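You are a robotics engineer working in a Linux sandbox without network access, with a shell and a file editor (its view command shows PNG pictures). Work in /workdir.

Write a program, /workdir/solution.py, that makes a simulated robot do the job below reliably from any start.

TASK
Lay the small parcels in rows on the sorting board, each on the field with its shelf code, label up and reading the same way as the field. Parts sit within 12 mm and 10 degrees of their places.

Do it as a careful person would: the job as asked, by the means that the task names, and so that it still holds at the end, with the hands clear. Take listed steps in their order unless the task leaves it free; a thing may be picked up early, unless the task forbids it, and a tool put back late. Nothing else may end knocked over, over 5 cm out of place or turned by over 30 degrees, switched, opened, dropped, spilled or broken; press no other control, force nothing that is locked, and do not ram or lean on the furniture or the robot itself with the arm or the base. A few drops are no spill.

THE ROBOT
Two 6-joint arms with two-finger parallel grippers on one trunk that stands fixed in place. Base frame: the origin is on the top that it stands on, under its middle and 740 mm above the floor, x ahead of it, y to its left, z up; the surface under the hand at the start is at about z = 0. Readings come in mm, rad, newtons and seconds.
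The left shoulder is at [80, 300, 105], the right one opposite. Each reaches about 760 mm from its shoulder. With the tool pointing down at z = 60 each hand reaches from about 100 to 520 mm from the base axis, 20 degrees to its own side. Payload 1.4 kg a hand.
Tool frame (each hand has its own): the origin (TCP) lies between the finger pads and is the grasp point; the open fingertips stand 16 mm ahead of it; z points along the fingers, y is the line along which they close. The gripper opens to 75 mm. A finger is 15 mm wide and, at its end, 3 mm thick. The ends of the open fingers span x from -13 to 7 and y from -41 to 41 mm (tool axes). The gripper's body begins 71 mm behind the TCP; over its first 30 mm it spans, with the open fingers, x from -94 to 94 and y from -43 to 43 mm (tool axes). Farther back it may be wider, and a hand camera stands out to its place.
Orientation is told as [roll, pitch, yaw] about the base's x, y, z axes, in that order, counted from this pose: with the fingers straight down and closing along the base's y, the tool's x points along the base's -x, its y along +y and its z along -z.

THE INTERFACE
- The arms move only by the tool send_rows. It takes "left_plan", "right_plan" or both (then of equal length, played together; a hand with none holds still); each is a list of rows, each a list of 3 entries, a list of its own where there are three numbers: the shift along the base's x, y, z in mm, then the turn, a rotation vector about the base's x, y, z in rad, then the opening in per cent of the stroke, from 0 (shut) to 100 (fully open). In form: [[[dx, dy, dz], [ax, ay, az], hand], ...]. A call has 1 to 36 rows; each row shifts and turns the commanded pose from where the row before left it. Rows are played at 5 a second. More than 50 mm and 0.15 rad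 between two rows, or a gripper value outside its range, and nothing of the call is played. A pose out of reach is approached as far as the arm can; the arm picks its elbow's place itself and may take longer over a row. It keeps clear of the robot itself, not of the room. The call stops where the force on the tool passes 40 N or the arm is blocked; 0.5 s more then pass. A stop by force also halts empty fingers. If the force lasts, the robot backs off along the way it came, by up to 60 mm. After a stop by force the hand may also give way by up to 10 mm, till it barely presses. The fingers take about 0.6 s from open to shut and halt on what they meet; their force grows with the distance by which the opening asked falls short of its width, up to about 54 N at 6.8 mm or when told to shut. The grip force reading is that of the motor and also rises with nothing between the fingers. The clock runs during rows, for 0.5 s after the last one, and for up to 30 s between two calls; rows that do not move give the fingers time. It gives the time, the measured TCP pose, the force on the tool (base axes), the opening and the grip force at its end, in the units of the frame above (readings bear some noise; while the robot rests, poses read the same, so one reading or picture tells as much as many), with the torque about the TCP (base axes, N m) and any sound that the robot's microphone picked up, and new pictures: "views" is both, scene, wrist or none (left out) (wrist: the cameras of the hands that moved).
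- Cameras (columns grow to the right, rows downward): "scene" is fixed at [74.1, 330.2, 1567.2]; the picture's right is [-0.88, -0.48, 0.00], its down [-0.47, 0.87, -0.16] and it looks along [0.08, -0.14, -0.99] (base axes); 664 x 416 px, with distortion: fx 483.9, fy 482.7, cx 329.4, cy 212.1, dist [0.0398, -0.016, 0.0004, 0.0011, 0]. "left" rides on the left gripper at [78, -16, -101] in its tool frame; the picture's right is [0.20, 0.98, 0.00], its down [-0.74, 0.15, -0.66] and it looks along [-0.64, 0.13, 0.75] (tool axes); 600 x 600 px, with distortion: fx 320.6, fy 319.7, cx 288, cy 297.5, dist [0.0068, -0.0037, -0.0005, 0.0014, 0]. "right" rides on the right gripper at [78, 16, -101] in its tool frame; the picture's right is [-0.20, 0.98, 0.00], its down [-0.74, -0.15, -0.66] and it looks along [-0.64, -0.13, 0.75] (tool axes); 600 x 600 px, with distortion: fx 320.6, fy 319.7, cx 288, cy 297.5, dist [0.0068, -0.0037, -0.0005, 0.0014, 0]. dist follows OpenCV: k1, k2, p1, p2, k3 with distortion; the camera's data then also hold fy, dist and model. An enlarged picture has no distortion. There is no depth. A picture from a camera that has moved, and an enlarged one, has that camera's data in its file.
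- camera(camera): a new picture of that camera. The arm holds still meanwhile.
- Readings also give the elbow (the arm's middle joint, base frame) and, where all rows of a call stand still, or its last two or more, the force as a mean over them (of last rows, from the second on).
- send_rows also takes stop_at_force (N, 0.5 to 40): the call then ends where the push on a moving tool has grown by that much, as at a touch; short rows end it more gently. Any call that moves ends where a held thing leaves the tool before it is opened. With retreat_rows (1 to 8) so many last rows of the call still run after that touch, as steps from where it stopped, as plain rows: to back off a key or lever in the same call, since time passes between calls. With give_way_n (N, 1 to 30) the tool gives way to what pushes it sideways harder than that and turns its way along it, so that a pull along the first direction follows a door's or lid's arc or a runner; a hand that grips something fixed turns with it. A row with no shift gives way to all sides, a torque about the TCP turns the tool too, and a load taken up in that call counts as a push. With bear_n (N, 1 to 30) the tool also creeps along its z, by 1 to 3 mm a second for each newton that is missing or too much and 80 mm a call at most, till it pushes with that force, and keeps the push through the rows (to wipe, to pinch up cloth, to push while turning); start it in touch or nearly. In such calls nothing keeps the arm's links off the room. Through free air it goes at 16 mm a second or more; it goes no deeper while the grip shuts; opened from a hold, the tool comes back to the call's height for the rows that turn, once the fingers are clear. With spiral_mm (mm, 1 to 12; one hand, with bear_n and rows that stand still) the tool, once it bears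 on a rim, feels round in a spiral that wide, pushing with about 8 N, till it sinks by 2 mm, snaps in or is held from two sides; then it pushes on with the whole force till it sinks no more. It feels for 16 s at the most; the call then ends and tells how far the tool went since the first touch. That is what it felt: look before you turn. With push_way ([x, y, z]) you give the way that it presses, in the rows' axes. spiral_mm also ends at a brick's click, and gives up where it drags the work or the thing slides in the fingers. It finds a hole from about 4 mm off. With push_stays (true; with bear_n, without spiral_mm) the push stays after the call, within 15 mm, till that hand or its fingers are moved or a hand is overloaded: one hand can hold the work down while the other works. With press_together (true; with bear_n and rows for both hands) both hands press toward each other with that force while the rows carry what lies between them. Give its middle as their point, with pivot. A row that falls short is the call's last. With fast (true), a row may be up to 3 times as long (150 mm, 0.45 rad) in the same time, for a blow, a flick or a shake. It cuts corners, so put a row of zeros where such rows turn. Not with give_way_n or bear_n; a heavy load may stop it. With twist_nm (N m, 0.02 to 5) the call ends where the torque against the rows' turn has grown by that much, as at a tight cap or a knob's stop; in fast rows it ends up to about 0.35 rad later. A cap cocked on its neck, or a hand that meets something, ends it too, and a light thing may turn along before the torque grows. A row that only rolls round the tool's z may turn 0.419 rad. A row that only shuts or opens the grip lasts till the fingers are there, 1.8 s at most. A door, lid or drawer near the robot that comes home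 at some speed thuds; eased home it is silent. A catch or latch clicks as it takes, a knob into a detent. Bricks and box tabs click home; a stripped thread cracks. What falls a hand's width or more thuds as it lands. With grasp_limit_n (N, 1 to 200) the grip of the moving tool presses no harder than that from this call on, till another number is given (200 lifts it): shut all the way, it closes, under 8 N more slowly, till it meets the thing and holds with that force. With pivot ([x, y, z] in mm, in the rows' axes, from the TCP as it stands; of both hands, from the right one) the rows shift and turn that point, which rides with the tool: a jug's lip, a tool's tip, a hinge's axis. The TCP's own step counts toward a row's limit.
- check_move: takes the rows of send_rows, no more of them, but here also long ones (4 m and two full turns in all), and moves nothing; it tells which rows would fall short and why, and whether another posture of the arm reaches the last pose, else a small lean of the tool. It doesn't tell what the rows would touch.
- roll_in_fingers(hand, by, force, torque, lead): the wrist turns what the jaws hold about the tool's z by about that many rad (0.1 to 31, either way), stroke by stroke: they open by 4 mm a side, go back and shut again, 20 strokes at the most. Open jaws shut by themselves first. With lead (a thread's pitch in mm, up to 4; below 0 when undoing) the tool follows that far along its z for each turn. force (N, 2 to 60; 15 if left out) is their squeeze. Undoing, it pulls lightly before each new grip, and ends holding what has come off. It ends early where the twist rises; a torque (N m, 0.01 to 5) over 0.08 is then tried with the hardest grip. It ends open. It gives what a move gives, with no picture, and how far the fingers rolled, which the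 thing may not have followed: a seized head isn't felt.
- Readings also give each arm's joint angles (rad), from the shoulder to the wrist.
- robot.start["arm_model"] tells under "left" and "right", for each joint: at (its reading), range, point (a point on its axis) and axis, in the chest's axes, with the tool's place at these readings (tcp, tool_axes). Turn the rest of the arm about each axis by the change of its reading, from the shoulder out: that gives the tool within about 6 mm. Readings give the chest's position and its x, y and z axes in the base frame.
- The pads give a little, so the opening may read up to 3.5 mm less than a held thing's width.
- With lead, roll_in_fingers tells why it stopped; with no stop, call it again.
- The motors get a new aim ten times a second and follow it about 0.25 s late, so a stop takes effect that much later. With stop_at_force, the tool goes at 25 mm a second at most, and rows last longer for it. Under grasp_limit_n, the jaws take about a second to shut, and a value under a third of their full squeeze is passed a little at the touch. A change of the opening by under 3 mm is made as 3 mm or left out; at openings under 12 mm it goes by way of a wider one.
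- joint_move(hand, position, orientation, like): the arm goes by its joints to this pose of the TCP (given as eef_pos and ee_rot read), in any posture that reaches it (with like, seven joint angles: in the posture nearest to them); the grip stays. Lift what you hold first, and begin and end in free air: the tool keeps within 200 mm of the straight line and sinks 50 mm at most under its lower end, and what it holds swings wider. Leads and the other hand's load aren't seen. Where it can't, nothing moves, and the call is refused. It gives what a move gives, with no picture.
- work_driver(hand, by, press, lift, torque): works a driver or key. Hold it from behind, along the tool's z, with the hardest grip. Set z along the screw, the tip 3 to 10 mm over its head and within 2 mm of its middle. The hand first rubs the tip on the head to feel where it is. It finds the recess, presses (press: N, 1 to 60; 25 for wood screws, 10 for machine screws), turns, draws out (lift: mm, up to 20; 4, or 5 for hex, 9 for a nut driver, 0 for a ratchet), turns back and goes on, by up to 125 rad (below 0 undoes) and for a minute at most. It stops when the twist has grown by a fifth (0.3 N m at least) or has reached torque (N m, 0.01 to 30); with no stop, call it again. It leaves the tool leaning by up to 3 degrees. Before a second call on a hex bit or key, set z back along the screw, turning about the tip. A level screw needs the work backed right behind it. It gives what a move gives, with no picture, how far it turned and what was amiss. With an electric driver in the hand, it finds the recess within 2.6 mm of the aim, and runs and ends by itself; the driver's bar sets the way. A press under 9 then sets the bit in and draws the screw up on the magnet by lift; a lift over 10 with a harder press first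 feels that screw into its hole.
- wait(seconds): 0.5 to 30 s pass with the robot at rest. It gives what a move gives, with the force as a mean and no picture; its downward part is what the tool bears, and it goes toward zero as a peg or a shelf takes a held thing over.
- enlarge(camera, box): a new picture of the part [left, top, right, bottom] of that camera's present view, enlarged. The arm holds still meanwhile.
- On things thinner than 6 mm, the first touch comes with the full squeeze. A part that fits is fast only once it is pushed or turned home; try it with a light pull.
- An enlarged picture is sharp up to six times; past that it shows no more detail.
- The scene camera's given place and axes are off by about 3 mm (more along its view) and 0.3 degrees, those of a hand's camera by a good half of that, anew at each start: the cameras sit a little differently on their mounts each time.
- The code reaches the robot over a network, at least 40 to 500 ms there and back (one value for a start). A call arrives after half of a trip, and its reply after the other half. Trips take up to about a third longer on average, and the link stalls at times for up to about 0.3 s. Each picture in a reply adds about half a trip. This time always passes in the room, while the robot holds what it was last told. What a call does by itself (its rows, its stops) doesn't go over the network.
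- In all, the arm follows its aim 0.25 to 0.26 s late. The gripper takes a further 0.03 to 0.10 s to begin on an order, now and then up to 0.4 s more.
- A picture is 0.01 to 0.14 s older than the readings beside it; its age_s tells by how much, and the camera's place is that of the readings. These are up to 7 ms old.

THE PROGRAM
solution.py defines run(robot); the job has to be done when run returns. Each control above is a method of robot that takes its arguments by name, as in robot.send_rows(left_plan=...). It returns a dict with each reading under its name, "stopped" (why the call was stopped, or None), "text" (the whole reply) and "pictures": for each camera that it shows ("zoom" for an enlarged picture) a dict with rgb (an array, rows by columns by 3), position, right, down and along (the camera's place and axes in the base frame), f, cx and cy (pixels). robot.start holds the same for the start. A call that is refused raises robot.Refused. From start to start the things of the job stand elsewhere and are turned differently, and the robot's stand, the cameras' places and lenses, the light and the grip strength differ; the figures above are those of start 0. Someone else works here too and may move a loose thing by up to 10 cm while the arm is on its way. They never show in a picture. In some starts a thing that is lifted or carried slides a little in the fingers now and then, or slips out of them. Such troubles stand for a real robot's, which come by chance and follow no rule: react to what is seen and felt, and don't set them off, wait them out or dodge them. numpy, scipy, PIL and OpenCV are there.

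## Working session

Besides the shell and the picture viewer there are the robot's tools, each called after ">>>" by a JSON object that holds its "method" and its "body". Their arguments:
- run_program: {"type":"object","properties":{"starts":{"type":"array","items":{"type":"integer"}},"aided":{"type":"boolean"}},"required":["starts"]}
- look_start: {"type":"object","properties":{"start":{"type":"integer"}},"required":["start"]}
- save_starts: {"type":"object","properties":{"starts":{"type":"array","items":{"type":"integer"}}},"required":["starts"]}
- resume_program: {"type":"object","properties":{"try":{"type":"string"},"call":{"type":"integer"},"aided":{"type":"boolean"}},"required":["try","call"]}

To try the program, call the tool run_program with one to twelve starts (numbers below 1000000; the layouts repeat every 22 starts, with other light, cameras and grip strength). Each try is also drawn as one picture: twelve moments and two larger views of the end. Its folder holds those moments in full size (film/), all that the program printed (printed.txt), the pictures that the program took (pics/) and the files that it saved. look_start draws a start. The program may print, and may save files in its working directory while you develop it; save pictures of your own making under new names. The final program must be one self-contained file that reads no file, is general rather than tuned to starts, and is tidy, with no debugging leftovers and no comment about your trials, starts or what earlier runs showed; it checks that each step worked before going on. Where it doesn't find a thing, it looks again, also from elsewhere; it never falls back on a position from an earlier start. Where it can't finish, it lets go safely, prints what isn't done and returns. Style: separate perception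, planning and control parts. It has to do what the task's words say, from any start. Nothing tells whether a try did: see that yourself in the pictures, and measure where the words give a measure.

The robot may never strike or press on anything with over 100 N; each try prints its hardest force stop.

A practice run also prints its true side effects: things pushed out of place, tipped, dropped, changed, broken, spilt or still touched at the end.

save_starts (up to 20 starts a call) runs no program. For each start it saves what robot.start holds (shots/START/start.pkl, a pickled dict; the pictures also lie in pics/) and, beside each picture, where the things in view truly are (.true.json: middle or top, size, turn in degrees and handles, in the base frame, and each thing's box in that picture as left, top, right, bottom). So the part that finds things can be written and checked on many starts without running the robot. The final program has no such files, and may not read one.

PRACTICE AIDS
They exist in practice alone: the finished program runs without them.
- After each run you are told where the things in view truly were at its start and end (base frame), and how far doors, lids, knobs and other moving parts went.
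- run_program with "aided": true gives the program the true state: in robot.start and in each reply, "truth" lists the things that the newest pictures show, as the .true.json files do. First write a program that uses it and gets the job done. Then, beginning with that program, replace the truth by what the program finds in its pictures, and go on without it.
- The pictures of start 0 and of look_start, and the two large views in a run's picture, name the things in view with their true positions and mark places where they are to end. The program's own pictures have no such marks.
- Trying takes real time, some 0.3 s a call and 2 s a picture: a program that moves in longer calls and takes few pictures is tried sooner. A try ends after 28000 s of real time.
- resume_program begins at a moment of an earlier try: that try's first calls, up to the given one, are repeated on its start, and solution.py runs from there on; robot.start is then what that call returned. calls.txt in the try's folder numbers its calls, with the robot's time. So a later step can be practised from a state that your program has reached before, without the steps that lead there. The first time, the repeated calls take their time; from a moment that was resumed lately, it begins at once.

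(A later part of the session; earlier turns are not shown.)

```bash
cd /workdir && cat src/35*.py src/40*.py
```

```text
# ======================================================================================
# Perception: outlines of parcels that show no label
# ======================================================================================

EDGE_RADIUS = 4.0


@dataclass(eq=False)
class Outline:
    """A view's evidence for things: +1 where something covers the ground, -1 where it is bare."""
    view: View
    evidence: np.ndarray

    @classmethod
    def of(cls, view, usable, ground, scale=0.5):
        matrix = np.diag([scale, scale, 1.0]) @ view.matrix
        matrix[:2, 2] += (scale - 1) / 2
        rgb = cv2.resize(view.rgb, None, fx=scale, fy=scale, interpolation=cv2.INTER_AREA)
        usable = cv2.resize(usable, rgb.shape[1::-1], interpolation=cv2.INTER_NEAREST)
        small = View(rgb, view.pose, matrix, usable)
        pixels = np.stack(np.meshgrid(np.arange(rgb.shape[1]), np.arange(rgb.shape[0])), -1)
        points = small.on_plane(pixels, BOARD_TOP / 2)
        known = (MAP_SHEET.sample(ground.known.astype(np.float32), points) > 0.99) & (usable > 0)
        if known.sum() < 500:
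            return cls(small, np.zeros(known.shape, np.float32))
        on_board = MAP_SHEET.sample(ground.height, points) > BOARD_TOP / 2
        expected, colour = MAP_SHEET.sample(ground.colour, points), log_colour(blur(rgb, 0.7))
        source = np.dstack([hue(expected), np.ones(known.shape)])
        bare, inputs, outputs = known, source[known][::7], hue(colour)[known][::7]
        mixing = np.vstack([np.eye(2), np.median(outputs - inputs[:, :2], 0)])
        for width in (0.2, 0.1, 0.07, 0.07):
            trust = 1 / (1 + (np.linalg.norm(outputs - inputs @ mixing, axis=1) / width) ** 4)
            weighted = inputs * trust[:, None]
            anchor = 0.002 * trust.sum() * np.diag([1.0, 1.0, 0.0])
            mixing = np.linalg.solve(weighted.T @ inputs + anchor, weighted.T @ outputs + anchor[:, :2])
        tint = (source @ mixing).astype(np.float32)
        green = np.maximum(tint[..., 0] - np.percentile(tint[..., 0][known], 3), 0)
        off_green = cls._beyond(hue(colour)[..., 0], tint[..., 0]) / (0.07 + 0.35 * green)
        off_hue = np.hypot(off_green, cls._beyond(hue(colour)[..., 1], tint[..., 1]) / (0.1 + 0.15 * green))
        bare = known & (off_hue < 0.7)
        light = expected.mean(-1) + masked_blur(colour.mean(-1) - expected.mean(-1), bare, 25)
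        off_light = cls._beyond(colour.mean(-1), light.astype(np.float32))
        strange = np.maximum(off_hue, np.where(off_light > 0, off_light / 0.22, -off_light / np.where(on_board, 0.3, 1.2)))
        sure = np.where(on_board, 0.6, np.clip(green / 0.25, 0.2, 1.0))
        evidence = np.clip(2 * (strange - 1), -1, 1)
        return cls(small, (np.where(evidence < 0, evidence * sure, evidence) * known).astype(np.float32))

    @staticmethod
    def _beyond(value, expected):
        return value - np.clip(value, cv2.erode(expected, disc(1)), cv2.dilate(expected, disc(1)))

    def less(self, boxes, margin=2.0):
        return Outline(self.view, self.evidence * self.view.without(boxes, margin))

    def contour(self, box):
        """The outline in the picture of a box with rounded edges, or None if it isn't ahead."""
        corners = box.corners(-EDGE_RADIUS)
        depth = apply(inverse(self.view.pose), corners)[:, 2]
        if depth.min() < 25:
            return None
        angles = np.arange(8) * np.pi / 4
        ring = np.stack([np.cos(angles), np.sin(angles)], 1) * EDGE_RADIUS * self.view.matrix[0, 0]
        pixels = (self.view.project(corners)[:, None] + ring / depth[:, None, None]).reshape(-1, 2)
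        return cv2.convexHull(pixels.astype(np.float32))[:, 0]

    def scorer(self, near):
        """A function that sums the evidence, in square mm at the distance of a point, within a box's outline."""
        sums = np.cumsum(blur(self.evidence, 0.8), 1)
        steps = ((np.arange(24) + 0.5) / 24).astype(np.float32)[None, :, None]
        pitch = apply(inverse(self.view.pose), near)[2] / self.view.matrix[0, 0]

        def score(box):
            contour = self.contour(box)
            if contour is None:
                return 0.0
            sides = np.roll(contour, -1, 0) - contour
            where = contour[:, None] + steps * sides[:, None]
            along = cv2.remap(sums, where[..., 0] - 0.5, where[..., 1], cv2.INTER_LINEAR, borderMode=cv2.BORDER_REPLICATE)
            return float(along.mean(1) @ sides[:, 1] * pitch ** 2)

        return score

    def fit(self, guess, spread, ground):
        """The box resting near the guess that fits best, its size known to the spread."""
        score, floor = self.scorer(guess.pose[:3, 3]), ground.board.floor_at(guess.pose)

        def box_of(values):
            size = np.maximum(values[3:], 20.0)
            return Box(level(values[0], values[1], floor + size[2], values[2] / 60), size)

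        def cost(values):
            return 20 * np.sum(((values[3:] - guess.size) / spread) ** 2) - score(box_of(values))

        best = np.r_[guess.pose[:2, 3], 60 * yaw_of(guess.pose), guess.size]
        for step in (8.0, 3.0):
            simplex = best + np.vstack([np.zeros(6), step * np.eye(6)])
            best = minimize(cost, best, method="Nelder-Mead",
                            options=dict(initial_simplex=simplex, xatol=0.2, fatol=1.0, maxfev=500)).x
        return box_of(best)

    def support(self, box):
        """The mean evidence within a box's outline, and the share of it for which there is any."""
        whole, known, evidence = (Outline(self.view, image.astype(np.float32)).scorer(box.pose[:3, 3])(box)
                                  for image in (np.ones_like(self.evidence), self.evidence != 0, self.evidence))
        return evidence / max(whole, 1.0), known / max(whole, 1.0)

    def boxes(self, ground):
        """Boxes for the parcel-sized things that the evidence shows on the table, the clearest first."""
        boxes, rest = [], self
        pitch = self.view.eye[2] / self.view.matrix[0, 0]
        for _ in range(14):
            heat = blur(rest.evidence, 16 / pitch)
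            if heat.max() < 0.2:
                break
            peak = np.unravel_index(heat.argmax(), heat.shape)[::-1]
            middle = self.view.on_plane(peak, 35.0)
            guesses = [Box(level(*middle[:2], 50, yaw) @ shift(y=along), np.array([42.0, 98.0, 50.0]))
                       for yaw in np.arange(12) * np.pi / 12 for along in (-24, -12, 0, 12, 24)]
            box = rest.fit(max(guesses, key=rest.scorer(middle)), (12, 20, 4), ground)
            if box.size[0] > box.size[1]:
                box = Box(box.pose @ turn("z", np.pi / 2), box.size[[1, 0, 2]])
            if rest.support(box)[0] > 0.25 and 26 < box.size[0] < 70 and 40 < box.size[1] < 135 and box.pose[0, 3] > 0:
                boxes.append(box)
                rest = rest.less([box], 4.0)
            blank = np.ones(heat.shape, np.uint8)
            cv2.circle(blank, tuple(map(int, peak)), int(25 / pitch), 0, -1)
            rest = Outline(rest.view, rest.evidence * blank)
        return boxes


# ======================================================================================
# Perception: the scene
# ======================================================================================

USUAL_HEIGHT, TALLEST = 42.0, 56.0
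# How far a label may be from where it is expected: across, along, up, and about these three axes.
FROM_AFAR = (8, 8, 0.05, 0.001, 0.001, 0.1)
FROM_NEAR = (8, 8, 10, 0.1, 0.1, 0.1)
IN_HAND = (2.5, 10, 8, 0.2, 0.06, 0.05)
LABEL_SCALES = (4, 2.5, 1.5)
PRINT_SHARE, LEAST_READING = 0.075, 20.0


def rim_points(size):
    """Points round a box at half its height and at its foot, in its frame."""
    across, along = np.linspace(-0.5, 0.5, 3), np.linspace(-0.5, 0.5, 6)
    return np.array(list(itertools.product(across, along, (-0.5, -0.95)))) * size


def spacing(box, other):
    """How far apart two boxes are when seen from above."""
    a, b = (Box(level(*box.pose[:2, 3], 50, yaw_of(box.pose)), np.r_[box.size[:2], 100]) for box in (box, other))
    return min(p.distance(apply(q.pose, rim_points(q.size) * (1, 1, 0.5))).min() for p, q in ((a, b), (b, a)))


@dataclass(eq=False)
class Parcel:
    """A parcel. The frame of its box is that of the label, if one shows on top."""
    box: Box
    label: Pattern = None
    readings: list = field(default_factory=list)
    eye: np.ndarray = None      # Where the label was seen from, for as long as its height is a guess.
    sized: bool = False         # The label's size and the parcel's height have been measured.
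    perched: bool = False       # It may lie on something or lean on it.
    printed: bool = False       # There is print on top, though no label was made out.
    faced: bool = False         # It is known that a label which doesn't show on top isn't toward -x either.
    suspected: bool = False     # Only an outline seen from afar speaks for it.
    checked: bool = False       # The label's extent has been measured from straight above.
    code: str = None
    failures: int = 0

    @property
    def bulk(self):
        """The room that it may take up."""
        ceiling = 2 * TALLEST if self.perched else TALLEST if self.eye is not None else 0.0
        extra = max(ceiling - self.box.size[2], 0.0)
        return Box(self.box.pose @ shift(z=extra), self.box.size + (0, 0, extra))

    @property
    def label_size(self):
        return np.array(self.label.shade.shape[::-1]) * self.label.pitch - 4

    def slid(self, pose, rise):
        """The pose, moved up along the line on which the label was seen."""
        sight = self.eye - pose[:3, 3]
        return shift(*sight * rise / sight[2]) @ pose

    def read(self, view, usable, codes):
        """Adds a reading of the label if all of it shows."""
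        rgb, seen = view.sample(Sheet.covering(self.box.pose, *(self.label_size - 2), READ_PITCH).points(), usable=usable)
        if seen.all():
            self.readings.append(read_label(rgb, codes))

    def find_label(self, view, usable, spread):
        """The best fit of the label near where it is expected."""
        starts = [self.box.pose]
        if self.perched and self.eye is not None and spread is FROM_NEAR:
            tilts = [np.eye(4)] + [turn(axis, angle) for axis in "xy" for angle in (-0.45, 0.45)]
            starts += [self.slid(self.box.pose, rise) @ tilt for rise in (18, 42) for tilt in tilts]
        elif spread is IN_HAND:
            starts += [shift(z=-slide) @ self.box.pose for slide in (10, 20)]
        fit = self.label.fit(view, usable, self.box.pose, spread, LABEL_SCALES)
        for start in starts:
            if fit.agreement < 0.8:
                other = self.label.fit(view, usable, self.label.search(view, usable, start, 30), spread, LABEL_SCALES)
                fit = max(fit, other, key=lambda option: option.agreement ** 2 * option.area)
        return fit

    def check_label(self, view):
        """Measures the label anew in a view from above, since shade or a slanting view may have cut it short."""
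        for pose, size in find_labels(view, Sheet.covering(self.box.pose, 110, 190, 0.75)):
            across, along, _ = apply(inverse(self.box.pose), pose[:3, 3])
            if abs(across) < 5 and abs(along) < 20:
                self.box.pose, self.box.size[1] = self.box.pose @ shift(across, along), size[1] / LABEL_SHARE
                self.label, self.checked = label_pattern(view, self.box.pose, size), True

    def triangulate(self, pose, eye):
        """Corrects the label's scale, and the pose found with it, by the two lines of sight."""
        apart = (self.box.pose[:3, 3] - self.eye) - (pose[:3, 3] - eye)
        scale = float(np.clip((eye - self.eye) @ apart / (apart @ apart), 0.8, 1.25))
        self.label = replace(self.label, pitch=self.label.pitch * scale)
        self.box.size[:2] *= scale
        return shift(*(scale - 1) * (pose[:3, 3] - eye)) @ pose


class Scene:
    """What is known of the board and the parcels, in the frame in which the scene camera sees them."""

    def __init__(self, board):
        self.board, self.ground, self.overview = board, None, None
        self.parcels, self.lost, self.refuted = [], [], []
        self.fixtures = TRUNK + FOOTINGS + [board.rail]

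    @property
    def missing(self):
        """How many more fields there are than parcels, suspected ones included."""
        return len(self.board.fields) - len(self.parcels)

    def doubts(self, pose):
        """How often a close look has shown nothing at this place."""
        return sum(gap(pose, other)[0] < 12 for other in self.refuted)

    def drop_suspects(self):
        """Keeps only the parcels that are certain, and gives how many are then missing."""
        self.parcels = [parcel for parcel in self.parcels if not parcel.suspected]
        return self.missing

    def others(self, parcel):
        return [other.box for other in self.parcels if other is not parcel]

    def lose(self, parcel):
        """Takes a parcel off the table's list, but remembers its label."""
        self.parcels.remove(parcel)
        if parcel.sized and parcel.label is not None:
            self.lost.append(parcel)

    def regain(self, parcel):
        self.lost = [other for other in self.lost if other is not parcel]
        self.parcels.append(parcel)

    def touches(self, parcel):
        return min(spacing(parcel.box, other) for other in self.others(parcel) + [self.board.rail]) < 2

    def visible(self, view, parcel):
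        """The view's usable mask, less what may stand before a parcel."""
        distance = np.linalg.norm(parcel.box.pose[:2, 3] - view.eye[:2])
        top = parcel.box.corners()[:, 2].max()
        return view.without([box for box in self.others(parcel) + self.fixtures if box.pose[2, 3] > top - 3
                             and np.linalg.norm(box.pose[:2, 3] - view.eye[:2]) < distance and spacing(box, parcel.box) > 0], 0)

    def follow(self, view, parcel, near):
        """Finds a labelled parcel again. Gives True, False if it has gone, or None if the view can't tell."""
        fit = parcel.find_label(view, self.visible(view, parcel), FROM_NEAR if near else FROM_AFAR)
        share = fit.area / parcel.label.area
        if share < 0.5 or fit.agreement < 0.68:
            return False if share > 0.8 and (fit.agreement < 0.5 or not near) else None
        pose = fit.pose
        if near and parcel.eye is not None and (parcel.sized or np.linalg.norm(view.eye - parcel.eye) > 60):
            pose = pose if parcel.sized else parcel.triangulate(pose, view.eye)
            parcel.eye = None
        flat = tilt_of(pose) < 0.07
        parcel.box.pose = level(*pose[:3, 3], yaw_of(pose)) if flat else pose
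        if near and parcel.eye is None:
            if not parcel.sized or (flat and not self.touches(parcel)):
                parcel.box.size[2] = np.clip(pose[2, 3] - self.board.floor_at(pose), 20, TALLEST + 4)
            parcel.sized, parcel.perched = True, False
        return True

    def recognise(self, view, pose, size, scores):
        """The lost parcel whose label this is, put where it shows, or None."""
        for parcel in self.lost:
            alike = np.abs(size / parcel.label_size - 1).min() < 0.06
            if alike and scores.get(parcel.code, 0) > max(scores.values()) - 3:
                parcel.eye = view.eye.copy()
                parcel.box.pose = parcel.slid(pose, self.board.floor_at(pose) + parcel.box.size[2] - pose[2, 3])
                return parcel
        return None

    def is_known(self, view, pose):
        """Whether the line of sight to a label meets the top of a parcel whose label is known."""
        pixel = view.project(pose[:3, 3])
        return any(np.all(np.abs(apply(inverse(box.pose), view.on_plane(pixel, box.pose[2, 3]))[:2]) < box.size[:2] / 2)
                   for box in (parcel.box for parcel in self.parcels if parcel.label is not None))

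    def adopt_labels(self, view, sheet, hints=()):
        """Makes parcels of the new labels that show on the sheet; they replace parcels without one at their place."""
        for pose, size in find_labels(view, sheet, hints):
            sight = view.eye - pose[:3, 3]
            if np.hypot(*sight[:2]) > 1.2 * sight[2] or self.is_known(view, pose) or self.doubts(pose) > 1:
                continue
            pose, scores = label_scores(view, pose, size, list(self.board.fields))
            if max(scores.values()) < LEAST_READING:
                continue
            under = [parcel for parcel in self.parcels if parcel.label is None and parcel.box.distance(pose[:3, 3]) < 12]
            if (found := self.recognise(view, pose, size, scores)) is None:
                box = Box(pose, np.r_[size / LABEL_SHARE, pose[2, 3] - self.board.floor_at(pose)])
                sized = any(parcel.sized and abs(parcel.box.pose[2, 3] - pose[2, 3]) < 1 for parcel in under)
                found = Parcel(box, label_pattern(view, pose, size), [scores], None if sized else view.eye.copy(), sized,
                               checked=view is self.overview)
            self.parcels = [parcel for parcel in self.parcels if parcel not in under]
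            self.regain(found)

    def outline(self, view):
        return Outline.of(view, view.without(self.fixtures, 4), self.ground)

    def survey(self, view):
        """Takes in a view of the whole table from above."""
        self.overview, blanks = view, [parcel for parcel in self.parcels if parcel.label is None]
        self.parcels = [parcel for parcel in self.parcels if parcel.label is not None]
        gone = [parcel for parcel in self.parcels if self.follow(view, parcel, False) is False]
        for parcel in gone:
            self.lose(parcel)
        stayed = list(self.parcels)
        for parcel in stayed:
            if parcel.eye is None and not parcel.checked and tilt_of(parcel.box.pose) < 0.01:
                parcel.check_label(view)
        self.adopt_labels(view, replace(SURVEY_SHEET, pose=shift(z=USUAL_HEIGHT) @ SURVEY_SHEET.pose))
        new = [parcel for parcel in self.parcels if parcel not in stayed]
        for parcel in gone:
            covers = [other for other in self.parcels if other.sized and spacing(parcel.box, other.box) < 0]
            if covers and parcel not in new and self.missing > 0:
                self.regain(parcel)
        if self.ground is None:
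            self.ground = Ground(view, self.board, self.others(None) + TRUNK + FOOTINGS)
        if self.missing > 0:
            for box in self.outline(view).less([parcel.bulk for parcel in self.parcels], 5).boxes(self.ground):
                before = [parcel.failures for parcel in blanks if gap(parcel.box.pose, box.pose)[0] < 30]
                if self.doubts(box.pose) < 2:
                    self.parcels.append(Parcel(box, suspected=True, failures=max(before + [self.doubts(box.pose)])))
        for parcel in new:
            parcel.perched = self.touches(parcel)
        self.assign()

    def search(self, view, spot):
        """Takes in a hand camera's view of the table round a spot."""
        self.adopt_labels(view, Sheet.covering(spot, 300, 300, 0.75))
        boxes = self.outline(view).less([parcel.bulk for parcel in self.parcels], 8).boxes(self.ground)
        self.parcels += [Parcel(box, suspected=True) for box in boxes if gap(box.pose, spot)[0] < 120 and not self.doubts(box.pose)]
        self.assign()

    def examine(self, view, parcel):
        """Looks closely for a parcel. Gives the parcel that is there now, if any."""
        if parcel.label is not None:
            seen = self.follow(view, parcel, True)
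            if seen and len(parcel.readings) < 3:
                parcel.read(view, self.visible(view, parcel), list(self.board.fields))
        elif found := self.uncover(view, parcel):
            return found
        else:
            seen = self.trace(view, parcel)
            if seen and parcel.printed and (found := self.uncover(view, parcel, [(parcel.box.pose, LABEL_SHARE * parcel.box.size[:2])])):
                return found
        if seen is False:
            self.refuted.append(parcel.box.pose)
            self.lose(parcel)
        return parcel if seen else None

    def uncover(self, view, parcel, hints=()):
        """The parcel that takes this one's place because a label shows on its top, or None."""
        known = list(self.parcels)
        self.adopt_labels(view, Sheet.covering(parcel.box.pose, 200, 220, 0.75), hints)
        new = [other for other in self.parcels if other not in known and parcel not in self.parcels]
        return min(new, key=lambda other: gap(other.box.pose, parcel.box.pose)[0], default=None)

    def trace(self, view, parcel):
        """Fits a parcel to its outline. Gives True, False if it isn't there, or None if the view can't tell."""
        outline = self.outline(view).less(self.others(parcel), 3)
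        box = outline.fit(parcel.box, (2, 3, 1.5), self.ground)
        support, shown = outline.support(box)
        if shown < 0.3 or support < 0.35 * shown:
            return False if shown > 0.5 and support < 0.15 * shown else None
        share = print_share(view, self.visible(view, parcel), box.pose, 0.55 * box.size[:2])
        parcel.box, parcel.suspected, parcel.printed = box, False, share is not None and share > PRINT_SHARE
        return True

    def find_face(self, view, parcel):
        """Tells from the long side of a parcel that shows which way its label faces, and turns its frame that way."""
        box = parcel.box
        if apply(inverse(box.pose), view.eye)[0] < 0:
            box.pose = box.pose @ turn("z", np.pi)
        face = box.pose @ shift(x=box.size[0] / 2, z=-box.size[2] / 2) @ turn("y", np.pi / 2)
        before = [other for other in self.others(parcel) + self.fixtures if apply(inverse(face), other.corners())[:, 2].max() > 10]
        share = print_share(view, view.without(before, 0), face, (0.6 * box.size[2], 0.7 * box.size[1]))
        parcel.faced = True
        if share is not None and share < PRINT_SHARE:
            box.pose = box.pose @ turn("z", np.pi)

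    def assign(self):
        """Gives each label the code that makes all of them read best together. Once all are found, suspects go."""
        codes = list(self.board.fields)
        labelled = [parcel for parcel in self.parcels if parcel.label is not None]
        scores = [[sum(reading[code] for reading in parcel.readings) for code in codes] for parcel in labelled]
        for parcel in labelled:
            parcel.code = None
        if labelled:
            for row, column in zip(*linear_sum_assignment(scores, maximize=True)):
                labelled[row].code = codes[column]
        if sum(not parcel.suspected for parcel in self.parcels) >= len(codes):
            self.drop_suspects()

    def place_of(self, parcel):
        return self.board.fields[parcel.code] @ shift(z=parcel.box.size[2])

    def is_placed(self, parcel, distance=7.0, angle=0.1):
        if parcel.code is None or parcel.eye is not None:
            return False
        step = difference(parcel.box.pose, self.place_of(parcel))
        return np.linalg.norm(step[:2]) < distance and np.linalg.norm(step[3:]) < angle and abs(step[2]) < 9
```

```bash
cd /workdir && cat src/50*.py src/60*.py
```

```text
# ======================================================================================
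# Planning
# ======================================================================================

PICK_PLAYS, PLACE_PLAY = (10.0, 15.0, 8.0, 6.0, 4.5, 3.0), 5.0
TIP_RETREAT = 50.0
LOOK_HEIGHT = 115.0
MOVE_COST, AWKWARD = 4.0, 6.0
MOST_FAILURES = 5
MIDDLE = np.array([290.0, 0.0])
# Leans, twists and sideways offsets of a grasp, for the edge of the reach; the parcel follows the fingers as they shut.
LEANS = np.array([(lean, 0.0, 0.0) for lean in (0.0, 0.12, -0.12, 0.24, -0.24, 0.35, -0.35)])
SLANTS = np.array(list(itertools.product(LEANS[:, 0], (0.0, 0.2, -0.2, 0.4, -0.4), (0.0, 5.0, -5.0, 10.0, -10.0))))


@dataclass(eq=False)
class Move:
    """One arm takes a parcel by a grasp, given in the parcel's frame, and lets go of it at a pose."""
    side: str
    grasp: np.ndarray
    goal: np.ndarray
    purpose: str
    cost: float


def aim_for(parcel):
    return "place" if parcel.label is not None else "clear" if parcel.printed else "tip"


def grip_depth(box, purpose):
    """How far below a parcel's top the fingers end."""
    return np.clip(box.size[2] - (17 if purpose == "tip" else 9), 15, 29)


def grasps_for(box, purpose):
    """Tool poses in a parcel's frame, closing across its width, with the cost of each."""
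    poses, costs = [], []
    for heading, pitch, along, shallow in itertools.product(
            (90, -90), (0, 10, 20, 30, 40, -10, -20), (0, -15, 15, -32, 32), (False, True)):
        depth = 15.0 if shallow else grip_depth(box, purpose)
        poses.append(turn("z", np.radians(heading)) @ shift(x=along, z=TIP - depth) @ turn("y", -np.radians(pitch)) @ DOWN)
        costs.append((pitch / 20) ** 2 + abs(along) / 12 + AWKWARD * (shallow + (abs(along) > 20)))
    return np.array(poses), np.array(costs)


def slanted(grasps, lean, twist, offset):
    return shift(z=20 * abs(lean) - 12) @ turn("y", lean) @ shift(z=12) @ grasps @ turn("z", twist) @ shift(y=offset)


def tipped(box, spot):
    """The pose in which a parcel is held over one edge, about to lie down on a spot with its x up."""
    width, _, height = box.size
    angle = np.clip(np.arctan2(width, height) + 0.28, 1.05, 1.35)
    finger_room = (PLACE_PLAY + 4) * np.sin(angle) - (height - grip_depth(box, "tip")) * np.cos(angle)
    return spot @ shift(x=height / 2, z=max(finger_room + 2, 0)) @ turn("y", -angle) @ shift(x=width / 2, z=height)


def landed(box, board):
    """The box of a parcel that was let go over one edge, once it has lain down."""
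    spot = level(*apply(box.pose, (-box.size[0] / 2, 0, -box.size[2]))[:2], 0, np.arctan2(-box.pose[0, 1], box.pose[1, 1]))
    spot = spot @ shift(x=-box.size[2] / 2)
    return Box(spot @ shift(z=board.floor_at(spot) + box.size[0]), box.size[::-1].copy())


def retreat_from(tipping):
    """The level shift that draws the lower finger from under a tipped parcel."""
    return shift(*TIP_RETREAT * tipping[:2, 2] / np.linalg.norm(tipping[:2, 2]))


def clearances(poses, points, obstacles):
    """For each pose, how far the points that ride on it stay from the obstacles, up to 20 mm."""
    room = np.full(len(poses), 20.0)
    spread = np.linalg.norm(points, axis=1).max()
    for box in obstacles:
        near = box.distance(poses[:, :3, 3]) < spread + 20
        if near.any():
            room[near] = np.minimum(room[near], box.distance(apply_each(poses[near], points)).min(1))
    return room


class Planner:
    """Chooses arms, grasps, resting places and ways."""

    def __init__(self, scene, calibrations):
        self.scene, self.calibrations = scene, calibrations
        self.failed = {side: [] for side in SIDES}      # Tool poses at which something didn't work out.

    def obstacles(self, parcel):
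        return [other.bulk for other in self.scene.parcels if other is not parcel] + self.scene.fixtures

    def room(self, side, tools):
        """The room that the joints have: the robot goes by their readings, but their end stops are where they truly are."""
        return np.minimum(joint_room(side, self.calibrations[side].joints(tools)), limit_room(joints_for(side, tools)) + 0.01)

    def stance_costs(self, side, tools, opening, obstacles):
        """How awkward these tool poses are for an arm; infinite where it can't go."""
        room = np.minimum(self.room(side, tools) - 0.05, self.room(side, shift(z=20) @ tools))
        points = hand_points(side, min(opening, STROKE))
        lowest = (tools[:, 2, :3] @ points.T).min(1) + tools[:, 2, 3]
        able = (room > 0) & (lowest > 2)
        clear = clearances(tools[able], points, obstacles)
        costs = np.full(len(tools), np.inf)
        costs[able] = np.where(clear > -2, 1.5 * np.exp(-room[able] / 0.1) + 3 * np.exp(-clear / 4), np.inf)
        for pose in self.failed[side]:
            alike = (tools[:, :3, :3] * pose[:3, :3]).sum((1, 2)) > 2.9
            costs[alike & (np.linalg.norm((tools - pose)[:, :3, 3], axis=1) < 30)] += AWKWARD
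        return costs

    def hold_costs(self, poses, grasps, opening, obstacles):
        """Costs of holding a parcel at each pose (rows) with each arm and grasp (columns)."""
        tools = (poses[:, None] @ grasps).reshape(-1, 4, 4)
        return np.hstack([self.stance_costs(side, tools, opening, obstacles).reshape(len(poses), len(grasps)) for side in SIDES])

    def free_spots(self, size, obstacles):
        """Poses on the ground where a box of this size can lie flat and free, with the cost of each."""
        scene, points = self.scene, rim_points(size + (10, 10, 0)) + (0, 0, size[2])
        spots = np.array([level(x, y, 0, yaw) for x in range(135, 450, 35) for y in range(-385, 386, 35)
                          for yaw in np.arange(8) * np.pi / 4])
        foot = apply_each(spots, points * (1, 1, 0))
        on_board = scene.board.plate.distance(foot + (0, 0, 1)) < 0
        inside = Box(scene.ground.table.pose, scene.ground.table.size - (80, 80, 0)).distance(foot - (0, 0, 1)) < 0
        spots[on_board.all(1), 2, 3] = BOARD_TOP
        spots = spots[inside.all(1) & (on_board.all(1) | ~on_board.any(1))]
        clear = clearances(spots, points, obstacles)
        costs = 2 * np.exp(-clear / 10) + np.linalg.norm(spots[:, :2, 3] - MIDDLE, axis=1) / 150
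        return spots[clear > 8], costs[clear > 8]

    def goals(self, parcel, obstacles, purpose):
        """Poses at which to let go of a parcel for this purpose, with the cost of each."""
        box = parcel.box
        if purpose == "place":
            offsets = np.array([0.0, -2.5, 2.5])
            poses = np.array([self.scene.place_of(parcel) @ shift(x=offset) for offset in offsets])
            free = clearances(poses, rim_points(box.size), obstacles) > 3
            return poses[free], np.abs(offsets[free]) / 2.5
        if purpose == "tip":
            spots, costs = self.free_spots(box.size[::-1] + (30, 10, 0), obstacles)
            poses = tipped(box, spots)
        else:
            spots, costs = self.free_spots(box.size, obstacles + [Box(shift(z=50) @ self.scene.board.plate.pose,
                                                                     self.scene.board.plate.size + (0, 0, 50))])
            poses = spots @ shift(z=box.size[2])
        return poses, costs

    def first_grasps(self, box, purpose, obstacles):
        """The grasps worth weighing and the cost of each as such; for each arm and grasp, its best slant and the cost of that."""
        grasps, costs = grasps_for(box, purpose)
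        body = Box(box.pose, box.size + (8, 8, 0))
        for slants, opening, avoided in ((LEANS, box.size[0] + 2 * PLACE_PLAY, obstacles), (SLANTS, STROKE, obstacles + [body])):
            options = np.array([slanted(grasps, *slant) for slant in slants])
            stances = self.hold_costs(box.pose[None], options.reshape(-1, 4, 4), opening, avoided).reshape(2, *options.shape[:2])
            stances = np.hstack(stances) + (np.abs(slants) @ (30, 20, 0.3))[:, None]
            if np.isfinite(stances).any():
                break
        kept = costs < AWKWARD
        kept[np.argsort(costs + stances.reshape(-1, len(grasps)).min(0))[:6]] = True
        columns = np.flatnonzero(np.tile(kept, 2))
        return grasps[kept], costs[kept], options[stances.argmin(0)[columns], columns % len(grasps)], stances.min(0)[columns]

    def move_for(self, parcel, purpose, rests, arm):
        """The first move of the best way to place, tip or clear away a parcel with up to so many rests, or None."""
        box, obstacles = parcel.box, self.obstacles(parcel)
        grasps, grasp_costs, slants, slant_costs = self.first_grasps(box, purpose, obstacles)
        goals, goal_costs = self.goals(parcel, obstacles, purpose)
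        if not len(goals) or np.isinf(slant_costs).all():
            return None
        wide, narrow = box.size[0] + 2 * PICK_PLAYS[0], box.size[0] + 2 * PLACE_PLAY
        taking = np.tile(grasp_costs, 2) + MOVE_COST
        ending = self.hold_costs(goals, grasps, narrow, obstacles) + goal_costs[:, None]
        if purpose == "tip":
            ending += self.hold_costs(np.array([retreat_from(goal) @ goal for goal in goals]), grasps, narrow, obstacles)
        first = taking + slant_costs + np.repeat([0.4 * (side != arm) for side in SIDES], len(grasps))
        options = [(first + ending, goals, purpose)]
        if rests and options[0][0].min() > 2.3 * MOVE_COST:
            spots, spot_costs = self.free_spots(box.size, obstacles)
            spots = spots @ shift(z=box.size[2])
            resting, onward = self.hold_costs(spots, grasps, wide, obstacles), ending.min(0)
            for _ in range(rests if len(spots) else 0):
                by_spot = resting + ((resting + taking + onward).min(1) + spot_costs)[:, None]
                options.append((first + by_spot, spots, "rest"))
                onward = by_spot.min(0)
        costs, poses, purpose = min(options, key=lambda option: option[0].min())
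        row, column = np.unravel_index(costs.argmin(), costs.shape)
        if np.isinf(costs[row, column]):
            return None
        return Move(SIDES[column // len(grasps)], slants[column], poses[row], purpose, costs[row, column])

    def next_move(self, parcels, arm):
        """Which parcel to move now, why, and how. Those that need room to rest or turn go while the middle is free."""
        def urgency(parcel):
            if parcel.box.corners()[:, 2].max() > parcel.box.size[2] + BOARD_TOP + 7:
                return parcel.failures - 2, 0, 0.0
            if parcel.label is None:
                return parcel.failures - 1, 0, 0.0
            x, y = self.scene.place_of(parcel)[:2, 3]
            move = self.move_for(parcel, "place", 0, arm)
            if move is None or move.cost > 2.3 * MOVE_COST:
                return parcel.failures, 2, -abs(y) - x
            return parcel.failures, 1 if abs(y) > 150 else 3, 500 * (move.side != arm) - x

        for parcel in sorted(parcels, key=urgency):
            if move := self.move_for(parcel, aim_for(parcel), 2, arm):
                return parcel, aim_for(parcel), move
        return None

    def clearing_move(self, stuck, arm):
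        """A move that takes a parcel away which lies on the field of one that is stuck, or close beside that."""
        places = [Box(self.scene.place_of(parcel), parcel.box.size) for parcel in stuck if parcel.code is not None]
        for near, margin in ((places, 8), ([parcel.box for parcel in stuck], 25)):
            for parcel in self.scene.parcels:
                in_the_way = any(spacing(parcel.box, box) < margin for box in near if box is not parcel.box)
                if in_the_way and parcel.failures < MOST_FAILURES and (move := self.move_for(parcel, "clear", 1, arm)):
                    return parcel, "clear", move
        return None

    def opening_for(self, parcel, move):
        """The opening with which the fingers pass best between a parcel and its neighbours."""
        tool, width, obstacles = (parcel.box.pose @ move.grasp)[None], parcel.box.size[0], self.obstacles(parcel)

        def room(play):
            points = hand_points(move.side, width + 2 * play)
            return min(9, clearances(tool, points, [parcel.box])[0], clearances(tool, points, obstacles)[0] + 1,
                       apply(tool[0], points)[:, 2].min() + 3)

        return min(width + 2 * max(PICK_PLAYS, key=room), STROKE)

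    def search_spots(self):
        """Places spread over the part of the table that the arms reach, first those hidden from the scene camera."""
        def shown(spot):
            return min(self.scene.overview.sample(Sheet.covering(spot, 160, 160, 10).points())[1].mean(), 0.9)

        spots = [level(x, y, USUAL_HEIGHT, 0) for y in range(-660, 661, 165) for x in (120, 265, 410)]
        return sorted((spot for spot in spots if self.scene.ground.table.distance(spot[:3, 3] * (1, 1, 0)) < 30
                       and min(box.distance(spot[:3, 3]) for box in TRUNK + FOOTINGS) > 20), key=shown)

    def viewpoint(self, parcel, sides, sideways):
        """One of these arms, the first if it will do, and a tool pose to see a parcel's top or long side from."""
        box, obstacles, best = parcel.box, self.obstacles(parcel), (np.inf, None, None)
        for side, heading, back in itertools.product(sides, np.arange(16) * np.pi / 8, (0, 40, 80, 130)):
            tool = level(*box.pose[:2, 3], LOOK_HEIGHT, yaw_of(box.pose) + heading) @ shift(x=-back) @ DOWN
            tool = self.reachable(side, tool)
            cost = self.stance_costs(side, shift(z=-20) @ tool[None], STROKE, obstacles)[0] + 2.0 * (side != sides[0])
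            cost += 4 * tilt_of(tool @ DOWN) + abs(back - (80 if sideways else 0)) / 60
            if sideways:
                eye = apply(tool, (78, 0, -101))
                face = apply(box.pose, (np.sign(-np.cos(heading)) * box.size[0] / 2, 0, -0.6 * box.size[2]))
                hidden = clearances(np.eye(4)[None], np.linspace(face, eye, 20)[1:], obstacles)[0]
                cost += 6 * np.sin(heading) ** 2 + 4 * np.exp(-max(hidden, -5) / 6)
            else:
                cost += 1.5 * np.cos(heading) ** 2
            best = min(best, (cost, side, tool), key=lambda option: option[0])
        return best[1:]

    def bearing_poses(self, side):
        """Tool poses from which an arm's camera sees the board, whose print can't be mistaken as the checks can."""
        spots = [pose[:2, 3] - MOUNTS[side][:2] for pose in self.scene.board.fields.values()]
        spots = sorted((spot for spot in spots if np.linalg.norm(spot) > 230), key=lambda spot: abs(np.linalg.norm(spot) - 290))
        middle = self.scene.board.plate.pose[:2, 3] - MOUNTS[side][:2]
        for spot in spots[:3]:
            swing = np.arctan2(*spot[::-1])
            roll = np.clip(wrap(np.arctan2(*(middle - spot)[::-1]) - swing), -1.4, 1.4)
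            yield self.reachable(side, level(*(MOUNTS[side][:2] + spot), LOOK_HEIGHT + 15, swing + roll) @ DOWN)

    def reachable(self, side, tool):
        """The pose, with the fingers leaned from the shoulder or toward it as little as it takes to get there."""
        x, y = tool[:2, 3] - MOUNTS[side][:2]
        axis, leans = np.array([y, -x, 0.0]) / np.hypot(x, y), 0.035 * np.array(sorted(range(-10, 20), key=abs))
        options = np.tile(tool, (len(leans), 1, 1))
        options[:, :3, :3] = Rotation.from_rotvec(leans[:, None] * axis).as_matrix() @ tool[:3, :3]
        return options[np.argmax(np.minimum(self.room(side, options), 0.04))]

    def climb(self, side, tool, load):
        """Poses from the given one straight up till hand and load are above all parcels."""
        points = np.vstack([hand_points(side, STROKE), load.corners() if load else np.empty((0, 3))])
        tallest = max([TALLEST] + [parcel.bulk.corners()[:, 2].max() for parcel in self.scene.parcels])
        height, poses = tallest + (22 if load else 42), [tool]
        while (lack := height - apply(poses[-1], points)[:, 2].min()) > 1:
            poses.append(self.reachable(side, shift(z=poses[-1][2, 3] - tool[2, 3] + min(lack, 20)) @ tool))
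        return poses

    def route(self, side, start, goal, load=None):
        """Poses that lead up from the start and round, over the table, to above the goal."""
        calibration = self.calibrations[side]
        up, end = self.climb(side, start, load), self.climb(side, goal, load)[-1]
        first, last = calibration.joints(up[-1]), calibration.joints(end)
        front = max(start[0, 3], goal[0, 3], self.scene.ground.table.corners()[:, 0].max() - 110)
        sweep = []
        for joints in np.linspace(first, last, int(np.abs(last - first).max() / 0.11) + 2)[1:-1]:
            tool = calibration.true(forward(side, joints))
            crowding = 20 - clearances(tool[None], hand_points(side, STROKE), TRUNK)[0]
            tool[0, 3] = min(tool[0, 3] + crowding, front if load else np.inf)
            sweep.append(self.climb(side, self.reachable(side, tool), load)[-1])
        return up[1:] + sweep + [end]


# ======================================================================================
# Control
# ======================================================================================

GRIP_FORCE = 30.0
TOUCH_FORCE = 18.0


class Setback(Exception):
    """A step didn't work out, or the table isn't as it was last seen."""


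class Link:
    """The robot and its latest readings."""

    def __init__(self, robot):
        self.robot, self.reply = robot, robot.start

    def send(self, plans, **options):
        """Plays rows for one hand or both; gives the reason if they were stopped."""
        length = max(map(len, plans.values()))
        plans = {side: rows + [[[0, 0, 0], [0, 0, 0], rows[-1][2]]] * (length - len(rows)) for side, rows in plans.items()}
        for first in range(0, length, 36):
            try:
                self.reply = self.robot.send_rows(
                    **{f"{side}_plan": rows[first:first + 36] for side, rows in plans.items()}, **options)
            except self.robot.Refused as refusal:
                return f"refused: {refusal}"
            if reason := self.reply["stopped"] or next((key for key in self.reply if "out of reach" in key), None):
                return reason
        return None

    def picture(self, camera):
        return self.robot.camera(camera=camera)["pictures"][camera]

    def overhead(self, area, hidden):
        """A sharp view of the points of an area, joined from enlarged pictures of the scene camera."""
        overview = View.of(self.picture("scene"))
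        tiles = [View.of(self.robot.enlarge(camera="scene", box=box)["pictures"]["zoom"])
                 for box in tile_boxes(overview, area, SURVEY_SHEET.pitch)]
        view = overhead_view(overview, tiles, SURVEY_SHEET)
        view.usable = view.without(hidden, 0)
        return view


class Arm:
    """Moves one tool to true poses. Each move starts from the measured pose, so errors don't add up."""

    def __init__(self, link, side):
        self.link, self.side, self.calibration = link, side, Calibration(side)
        self.opening = STROKE

    @property
    def read(self):
        pose = shift(*self.link.reply[f"{self.side}_eef_pos"])
        pose[:3, :3] = Rotation.from_euler("xyz", self.link.reply[f"{self.side}_ee_rot"]).as_matrix()
        return pose @ DOWN

    @property
    def tool(self):
        return self.calibration.true(self.read)

    @property
    def joints(self):
        return joints_for(self.side, self.read)

    @property
    def width(self):
        return self.link.reply[f"{self.side}_gripper_width"]

    def rows(self, reads, stride):
        """Rows that pass through these poses of the motors and then stand still."""
        grip, rows = float(100 * self.opening / STROKE), []
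        reads = [attainable(self.side, pose) for pose in reads]
        for start, goal in zip([self.read] + reads, reads):
            step = difference(start, goal)
            count = int(max(np.linalg.norm(step[:3]) / stride, np.linalg.norm(step[3:]) / 0.14)) + 1
            rows += [[(step[:3] / count).tolist(), (step[3:] / count).tolist(), grip]] * count
        return rows + [[[0, 0, 0], [0, 0, 0], grip]]

    def follow(self, poses, stride, **options):
        """Goes through true poses; gives the reason if that was stopped."""
        return self.link.send({self.side: self.rows([self.calibration.read(pose) for pose in poses], stride)}, **options)

    def go(self, poses, stride=48.0, slack=35.0):
        """Goes through true poses in free air, and makes sure that it got there."""
        stopped = self.follow(poses, stride)
        if stopped or self.settle(poses[-1]) > slack:
            raise Setback(f"the {self.side} arm didn't get through" + (f" ({stopped})" if stopped else ""))

    def feel_to(self, poses):
        """Goes slowly through true poses where it may meet something. Gives the shift from the last to where it got."""
        stopped = self.follow(poses, 6.0, stop_at_force=TOUCH_FORCE)
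        if 3.5 < gap(self.tool, poses[-1])[0] < 12:
            stopped = self.follow(poses[-1:], 6.0, stop_at_force=TOUCH_FORCE)
        if not stopped:
            self.settle(poses[-1])
        return difference(poses[-1], self.tool)[:3]

    def settle(self, aim):
        """Takes back the part of a move that something has kept the soft arm from making, and gives its length."""
        miss = difference(aim, self.tool)
        if np.linalg.norm(np.r_[miss[:2], max(miss[2], 0)]) > 12:
            self.follow([moved(self.tool, miss)], 21.0)
        return np.linalg.norm(miss[:3])

    def swing_rows(self, joints):
        """Rows that turn all joints evenly to these angles."""
        count = int(np.abs(joints - self.joints).max() / 0.09) + 2
        return self.rows([forward(self.side, q) for q in np.linspace(self.joints, joints, count)[1:]], 48.0)

    def grip(self, opening):
        self.opening = float(np.clip(opening, 0.0, STROKE))
        return self.link.send({self.side: self.rows([], 1.0)}, grasp_limit_n=GRIP_FORCE)
```

```bash
cd /workdir && cat src/70*.py
```

```text
# ======================================================================================
# The job
# ======================================================================================

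# Postures of the left arm, out of the other's way and the scene camera's; the right one mirrors them.
PARKS = (np.array([2.0, -0.15, 1.75, 1.3, 0.0, 0.0]), np.array([0.9, -0.5, 1.95, 1.3, 0.0, 0.0]))
LAST_STRETCH, MOST_SLIDE = 40.0, 24.0
MOST_STEPS, MOST_SETBACKS, MOST_SWEEPS = 90, 25, 2


class Job:
    def __init__(self, robot):
        self.link = Link(robot)
        self.arms = {side: Arm(self.link, side) for side in SIDES}
        self.scene = self.planner = None
        self.working = None     # The arm that moved last.
        self.target = None      # The pose that its tool was to go to.
        self.current = None     # The parcel that was dealt with last.
        self.held = None        # Its box in the tool's frame and the tool's pose as it was taken, while it is held.
        self.surveyed, self.sweeps = False, 0

    @property
    def sides(self):
        """The arms, first the one that is at work."""
        return sorted(SIDES, key=lambda side: side != self.working)

    @property
    def holding(self):
        return self.held is not None and self.arms[self.working].width > self.held[0].size[0] - 10

    # ---- Moving about

    def rise(self, arm):
        """Lifts an empty hand above the parcels."""
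        poses = self.planner.climb(arm.side, arm.tool, None)[1:] if self.planner else []
        if poses:
            arm.go(poses, 21.0)

    def park(self, sides, posture=PARKS[0]):
        plans = {}
        for arm in (self.arms[side] for side in sides):
            joints = posture * (MIRROR[arm.side], 1, 1, 1, 1, 1)
            if np.abs(arm.joints - joints).max() > 0.15:
                self.rise(arm)
                arm.opening = STROKE
                plans[arm.side] = arm.swing_rows(joints)
        if plans and (stopped := self.link.send(plans)):
            raise Setback(f"parking was stopped ({stopped})")

    def travel(self, side, goal, load=None):
        """Takes an arm to above a tool pose and gives its camera's view from there."""
        arm = self.arms[side]
        self.park([other for other in SIDES if other != side])
        self.working, self.target = side, goal
        if not arm.calibration.samples:
            self.take_bearings(arm)
        arm.go(self.planner.route(side, arm.tool, goal, load))
        return self.look(arm, load)

    def take_bearings(self, arm):
        """Finds out over the board by how much an arm's readings are off."""
        for tool in self.planner.bearing_poses(arm.side):
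            arm.go(self.planner.route(arm.side, arm.tool, tool))
            self.look(arm)
            if arm.calibration.samples:
                return
        raise Setback(f"the {arm.side} camera doesn't find the board")

    def view(self, arm):
        return View.from_hand(self.link.picture(arm.side), arm.read, arm.tool, arm.width)

    def look(self, arm, load=None):
        """The hand camera's view, located on the ground where that is possible."""
        tool, view = arm.tool, self.view(arm)
        hidden = self.scene.others(None) + self.scene.fixtures + ([Box(tool @ load.pose, load.size)] if load else [])
        correction = self.scene.ground.locate(view, view.without(hidden, 5), 28 if arm.calibration.samples else 50)
        if correction is not None:
            arm.calibration.learn(arm.read, correction @ tool)
            view.pose = correction @ view.pose
        return view

    def lower(self, arm, pose, load=None):
        """Brings the tool straight down to a pose that is clear of the parcels."""
        above = self.planner.climb(arm.side, pose, load)[:0:-1]
        arm.go([step for step in above if step[2, 3] < arm.tool[2, 3] + 5] + [pose], 21.0, 14.0)

    # ---- Finding things

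    def survey(self):
        """Looks over the whole table; where parcels are missing, also with the arms elsewhere and from the hands."""
        for posture in PARKS:
            self.park(SIDES, posture)
            hidden = TRUNK + [box for arm in self.arms.values() for box in arm_boxes(arm.side, arm.joints)]
            area = WORK_AREA if self.scene is None else WORK_AREA[self.scene.ground.table.distance(WORK_AREA) < 70]
            view = self.link.overhead(area, hidden)
            if self.scene is None and (board := find_board(view)) is not None:
                self.scene = Scene(board)
                self.planner = Planner(self.scene, {side: arm.calibration for side, arm in self.arms.items()})
            if self.scene is not None:
                self.scene.survey(view)
                if self.scene.missing <= 0:
                    break
        if self.scene is None:
            raise Setback("the board's fields can't be made out")
        self.surveyed = True

    def sweep(self):
        """Has the hand cameras go over the table till no parcel is missing."""
        self.surveyed, self.sweeps = False, self.sweeps + 1
        for spot in self.planner.search_spots():
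            side, tool = self.planner.viewpoint(Parcel(Box(spot, np.full(3, USUAL_HEIGHT))), self.sides, False)
            if side is not None and self.scene.missing > 0:
                self.scene.search(self.travel(side, tool), spot)

    def confirm(self, view, parcel):
        """The parcel that a close view shows at this one's place."""
        found = self.scene.examine(view, parcel)
        if found is None:
            raise Setback("a parcel isn't where it was expected")
        self.scene.assign()
        self.current = found
        return found

    def inspect(self, parcel, sideways):
        """Has a hand camera look at a parcel's top, or at one of its long sides."""
        side, tool = self.planner.viewpoint(parcel, self.sides, sideways)
        if side is None:
            raise Setback("a parcel can't be looked at")
        self.arms[side].opening = STROKE
        view = self.travel(side, tool)
        if self.confirm(view, parcel).label is None and sideways:
            self.scene.find_face(view, parcel)

    # ---- Moving parcels

    def approach(self, parcel, aim, move):
        """Hovers over the grasp until a close look confirms the move. Gives that move, or None if it is off."""
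        for _ in range(3):
            arm, tool, before = self.arms[move.side], parcel.box.pose @ move.grasp, aim_for(parcel)
            arm.opening = STROKE
            found = self.confirm(self.travel(move.side, tool), parcel)
            if found is not parcel or aim_for(parcel) != before or (aim == "place" and self.scene.is_placed(parcel)):
                return None
            move = self.planner.move_for(parcel, aim, 2, move.side)
            if move is None:
                break
            distance, angle = gap(tool, parcel.box.pose @ move.grasp)
            if move.side == arm.side and distance < 45 and angle < 0.45:
                return move
        parcel.failures += 1
        return None

    def keep_in_sight(self, arm, parcel, leeway):
        """Follows a parcel's label from close by, so that the fingers are aimed by the same view."""
        pose = parcel.box.pose
        if parcel.label is not None:
            seen = self.scene.follow(self.view(arm), parcel, True)
            distance, angle = gap(pose, parcel.box.pose)
            if seen is False or distance > leeway or angle > 0.35:
                raise Setback("a parcel has moved from under the hand")

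    def pick(self, parcel, move):
        """Takes hold of a parcel."""
        arm, box = self.arms[move.side], parcel.box

        def over_grasp():
            return self.planner.reachable(move.side, box.pose @ shift(z=LAST_STRETCH) @ move.grasp)

        arm.opening, self.target = self.planner.opening_for(parcel, move), box.pose @ move.grasp
        self.lower(arm, over_grasp())
        self.keep_in_sight(arm, parcel, 25)
        if np.linalg.norm(arm.feel_to([over_grasp(), box.pose @ move.grasp])) > 8:
            raise Setback("the fingers can't get down beside a parcel")
        self.keep_in_sight(arm, parcel, 12)
        arm.grip(0.0)
        if abs(arm.width - box.size[0]) > 10:
            raise Setback("the fingers didn't close on the parcel")
        pose = inverse(arm.tool) @ box.pose
        across = np.sign(pose[1, 0]) * np.array([0.0, 1.0, 0.0])
        pose = moved(pose, np.r_[0.0, -pose[1, 3], 0.0, np.cross(pose[:3, 0], across)])
        box.size[0], parcel.eye, parcel.sized = arm.width + 0.5, None, True
        self.scene.lose(parcel)
        self.held = Box(pose, box.size), arm.tool

    def set_down(self, parcel, goal):
        """Carries the held parcel to a pose and opens the fingers there. One that has slid in them touches down early."""
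        arm, (load, _) = self.arms[self.working], self.held

        def grounding(tool):
            return shift(z=Box(goal, load.size).corners()[:, 2].min() - Box(tool @ load.pose, load.size).corners()[:, 2].min())

        view = self.travel(arm.side, goal @ inverse(load.pose), load)
        if not self.holding:
            raise Setback("a parcel has slipped from the fingers")
        if parcel.label is not None:
            parcel.box.pose = arm.tool @ load.pose
            fit = parcel.find_label(view, view.usable, IN_HAND)
            if fit.agreement > 0.68:
                load.pose = inverse(arm.tool) @ fit.pose
        tool = self.planner.reachable(arm.side, goal @ inverse(load.pose))
        tool = shift(z=-0.5) @ grounding(tool) @ tool
        self.lower(arm, self.planner.reachable(arm.side, shift(z=LAST_STRETCH) @ tool), load)
        miss = arm.feel_to([tool])
        if np.hypot(*miss[:2]) > 10 or miss[2] > MOST_SLIDE or not self.holding:
            raise Setback("a parcel can't be set down")
        parcel.box.pose, self.held = grounding(arm.tool) @ arm.tool @ load.pose, None
        arm.grip(load.size[0] + 2 * PLACE_PLAY)
        self.scene.regain(parcel)

    def carry_out(self, parcel, move):
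        """Moves a parcel and checks how it has come to lie."""
        arm = self.arms[move.side]
        self.pick(parcel, move)
        self.set_down(parcel, move.goal)
        if move.purpose == "tip":
            parcel.box = landed(parcel.box, self.scene.board)
            arm.go([retreat_from(move.goal) @ arm.tool], 8.0)
            self.rise(arm)
            self.inspect(parcel, False)
        else:
            self.rise(arm)
            self.confirm(self.look(arm), parcel)

    def let_go(self):
        """Leaves the hands empty. A parcel that is still held goes back, or else down where it is."""
        if self.holding:
            arm, (load, taken_at) = self.arms[self.working], self.held
            try:
                self.set_down(self.current, taken_at @ load.pose)
            except Setback:
                if self.holding:
                    height = Box(arm.tool @ load.pose, load.size).corners()[:, 2].min()
                    arm.feel_to([shift(z=BOARD_TOP - height) @ arm.tool])
        self.held = None
        for arm in self.arms.values():
            if arm.opening == 0.0:
                arm.grip(max(arm.width, 10) + 2 * PLACE_PLAY)

    # ---- The whole

    def step(self):
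        """Does the next thing that is to be done; False if there is none."""
        scene, planner = self.scene, self.planner
        pending = [parcel for parcel in scene.parcels if not scene.is_placed(parcel) and parcel.failures < MOST_FAILURES
                   and (parcel.label is None or parcel.code is not None)]
        if perched := [parcel for parcel in pending if parcel.perched]:
            self.current, self.surveyed = perched[0], False
            self.inspect(perched[0], False)
            return True
        blank = any(parcel.label is None for parcel in pending)
        begun = [parcel for parcel in pending if parcel is self.current and (parcel.label is None or not blank)]
        choice = planner.next_move(begun, self.working) or planner.next_move(pending, self.working)
        if choice is None and (unseen := [parcel for parcel in pending if parcel.eye is not None or parcel.suspected]):
            self.current, self.surveyed = unseen[0], False
            unseen[0].failures += 1
            self.inspect(unseen[0], False)
            return True
        choice = choice or planner.clearing_move(pending, self.working)
        if choice is None:
            return False
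        parcel, aim, move = choice
        self.current, self.surveyed = parcel, False
        if aim == "tip" and not parcel.faced:
            self.inspect(parcel, True)
        elif (move := self.approach(parcel, aim, move)) is not None:
            self.carry_out(parcel, move)
            if aim == "clear":
                self.current.failures += 1
                self.current = None
        return True

    def work(self):
        """Goes on till a look over the whole table shows nothing more that can be done."""
        setbacks, unsure = 0, True
        for _ in range(MOST_STEPS):
            try:
                if unsure:
                    self.let_go()
                    self.current = None
                    self.survey()
                    unsure = False
                elif self.scene.missing > 0 and self.sweeps == 0:
                    self.sweep()
                elif self.step():
                    continue
                elif not self.surveyed:
                    unsure = True
                elif self.scene.drop_suspects() > 0 and self.sweeps < MOST_SWEEPS:
                    self.sweep()
                else:
                    return
            except (Setback, np.linalg.LinAlgError, cv2.error) as setback:
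                print(f"Looking again: {setback}.")
                setbacks, unsure = setbacks + 1, True
                if self.current is not None:
                    self.current.failures += 1
                    self.planner.failed[self.working].append(self.target)
                if setbacks >= (MOST_SETBACKS if self.scene else 3):
                    return

    def finish(self):
        """Clears the hands and tells how things stand."""
        try:
            self.let_go()
            self.park(SIDES)
        except Setback as setback:
            print(f"The arms aren't parked: {setback}.")
        if self.scene is None:
            print("Nothing is done: the board wasn't found.")
            return
        done = {parcel.code for parcel in self.scene.parcels if self.scene.is_placed(parcel, 11.0, 0.16)}
        undone = [code for code in self.scene.board.fields if code not in done]
        print(f"Not done: {', '.join(undone)}." if undone else "Every parcel lies on its field.")


def run(robot):
    job = Job(robot)
    job.work()
    job.finish()
```

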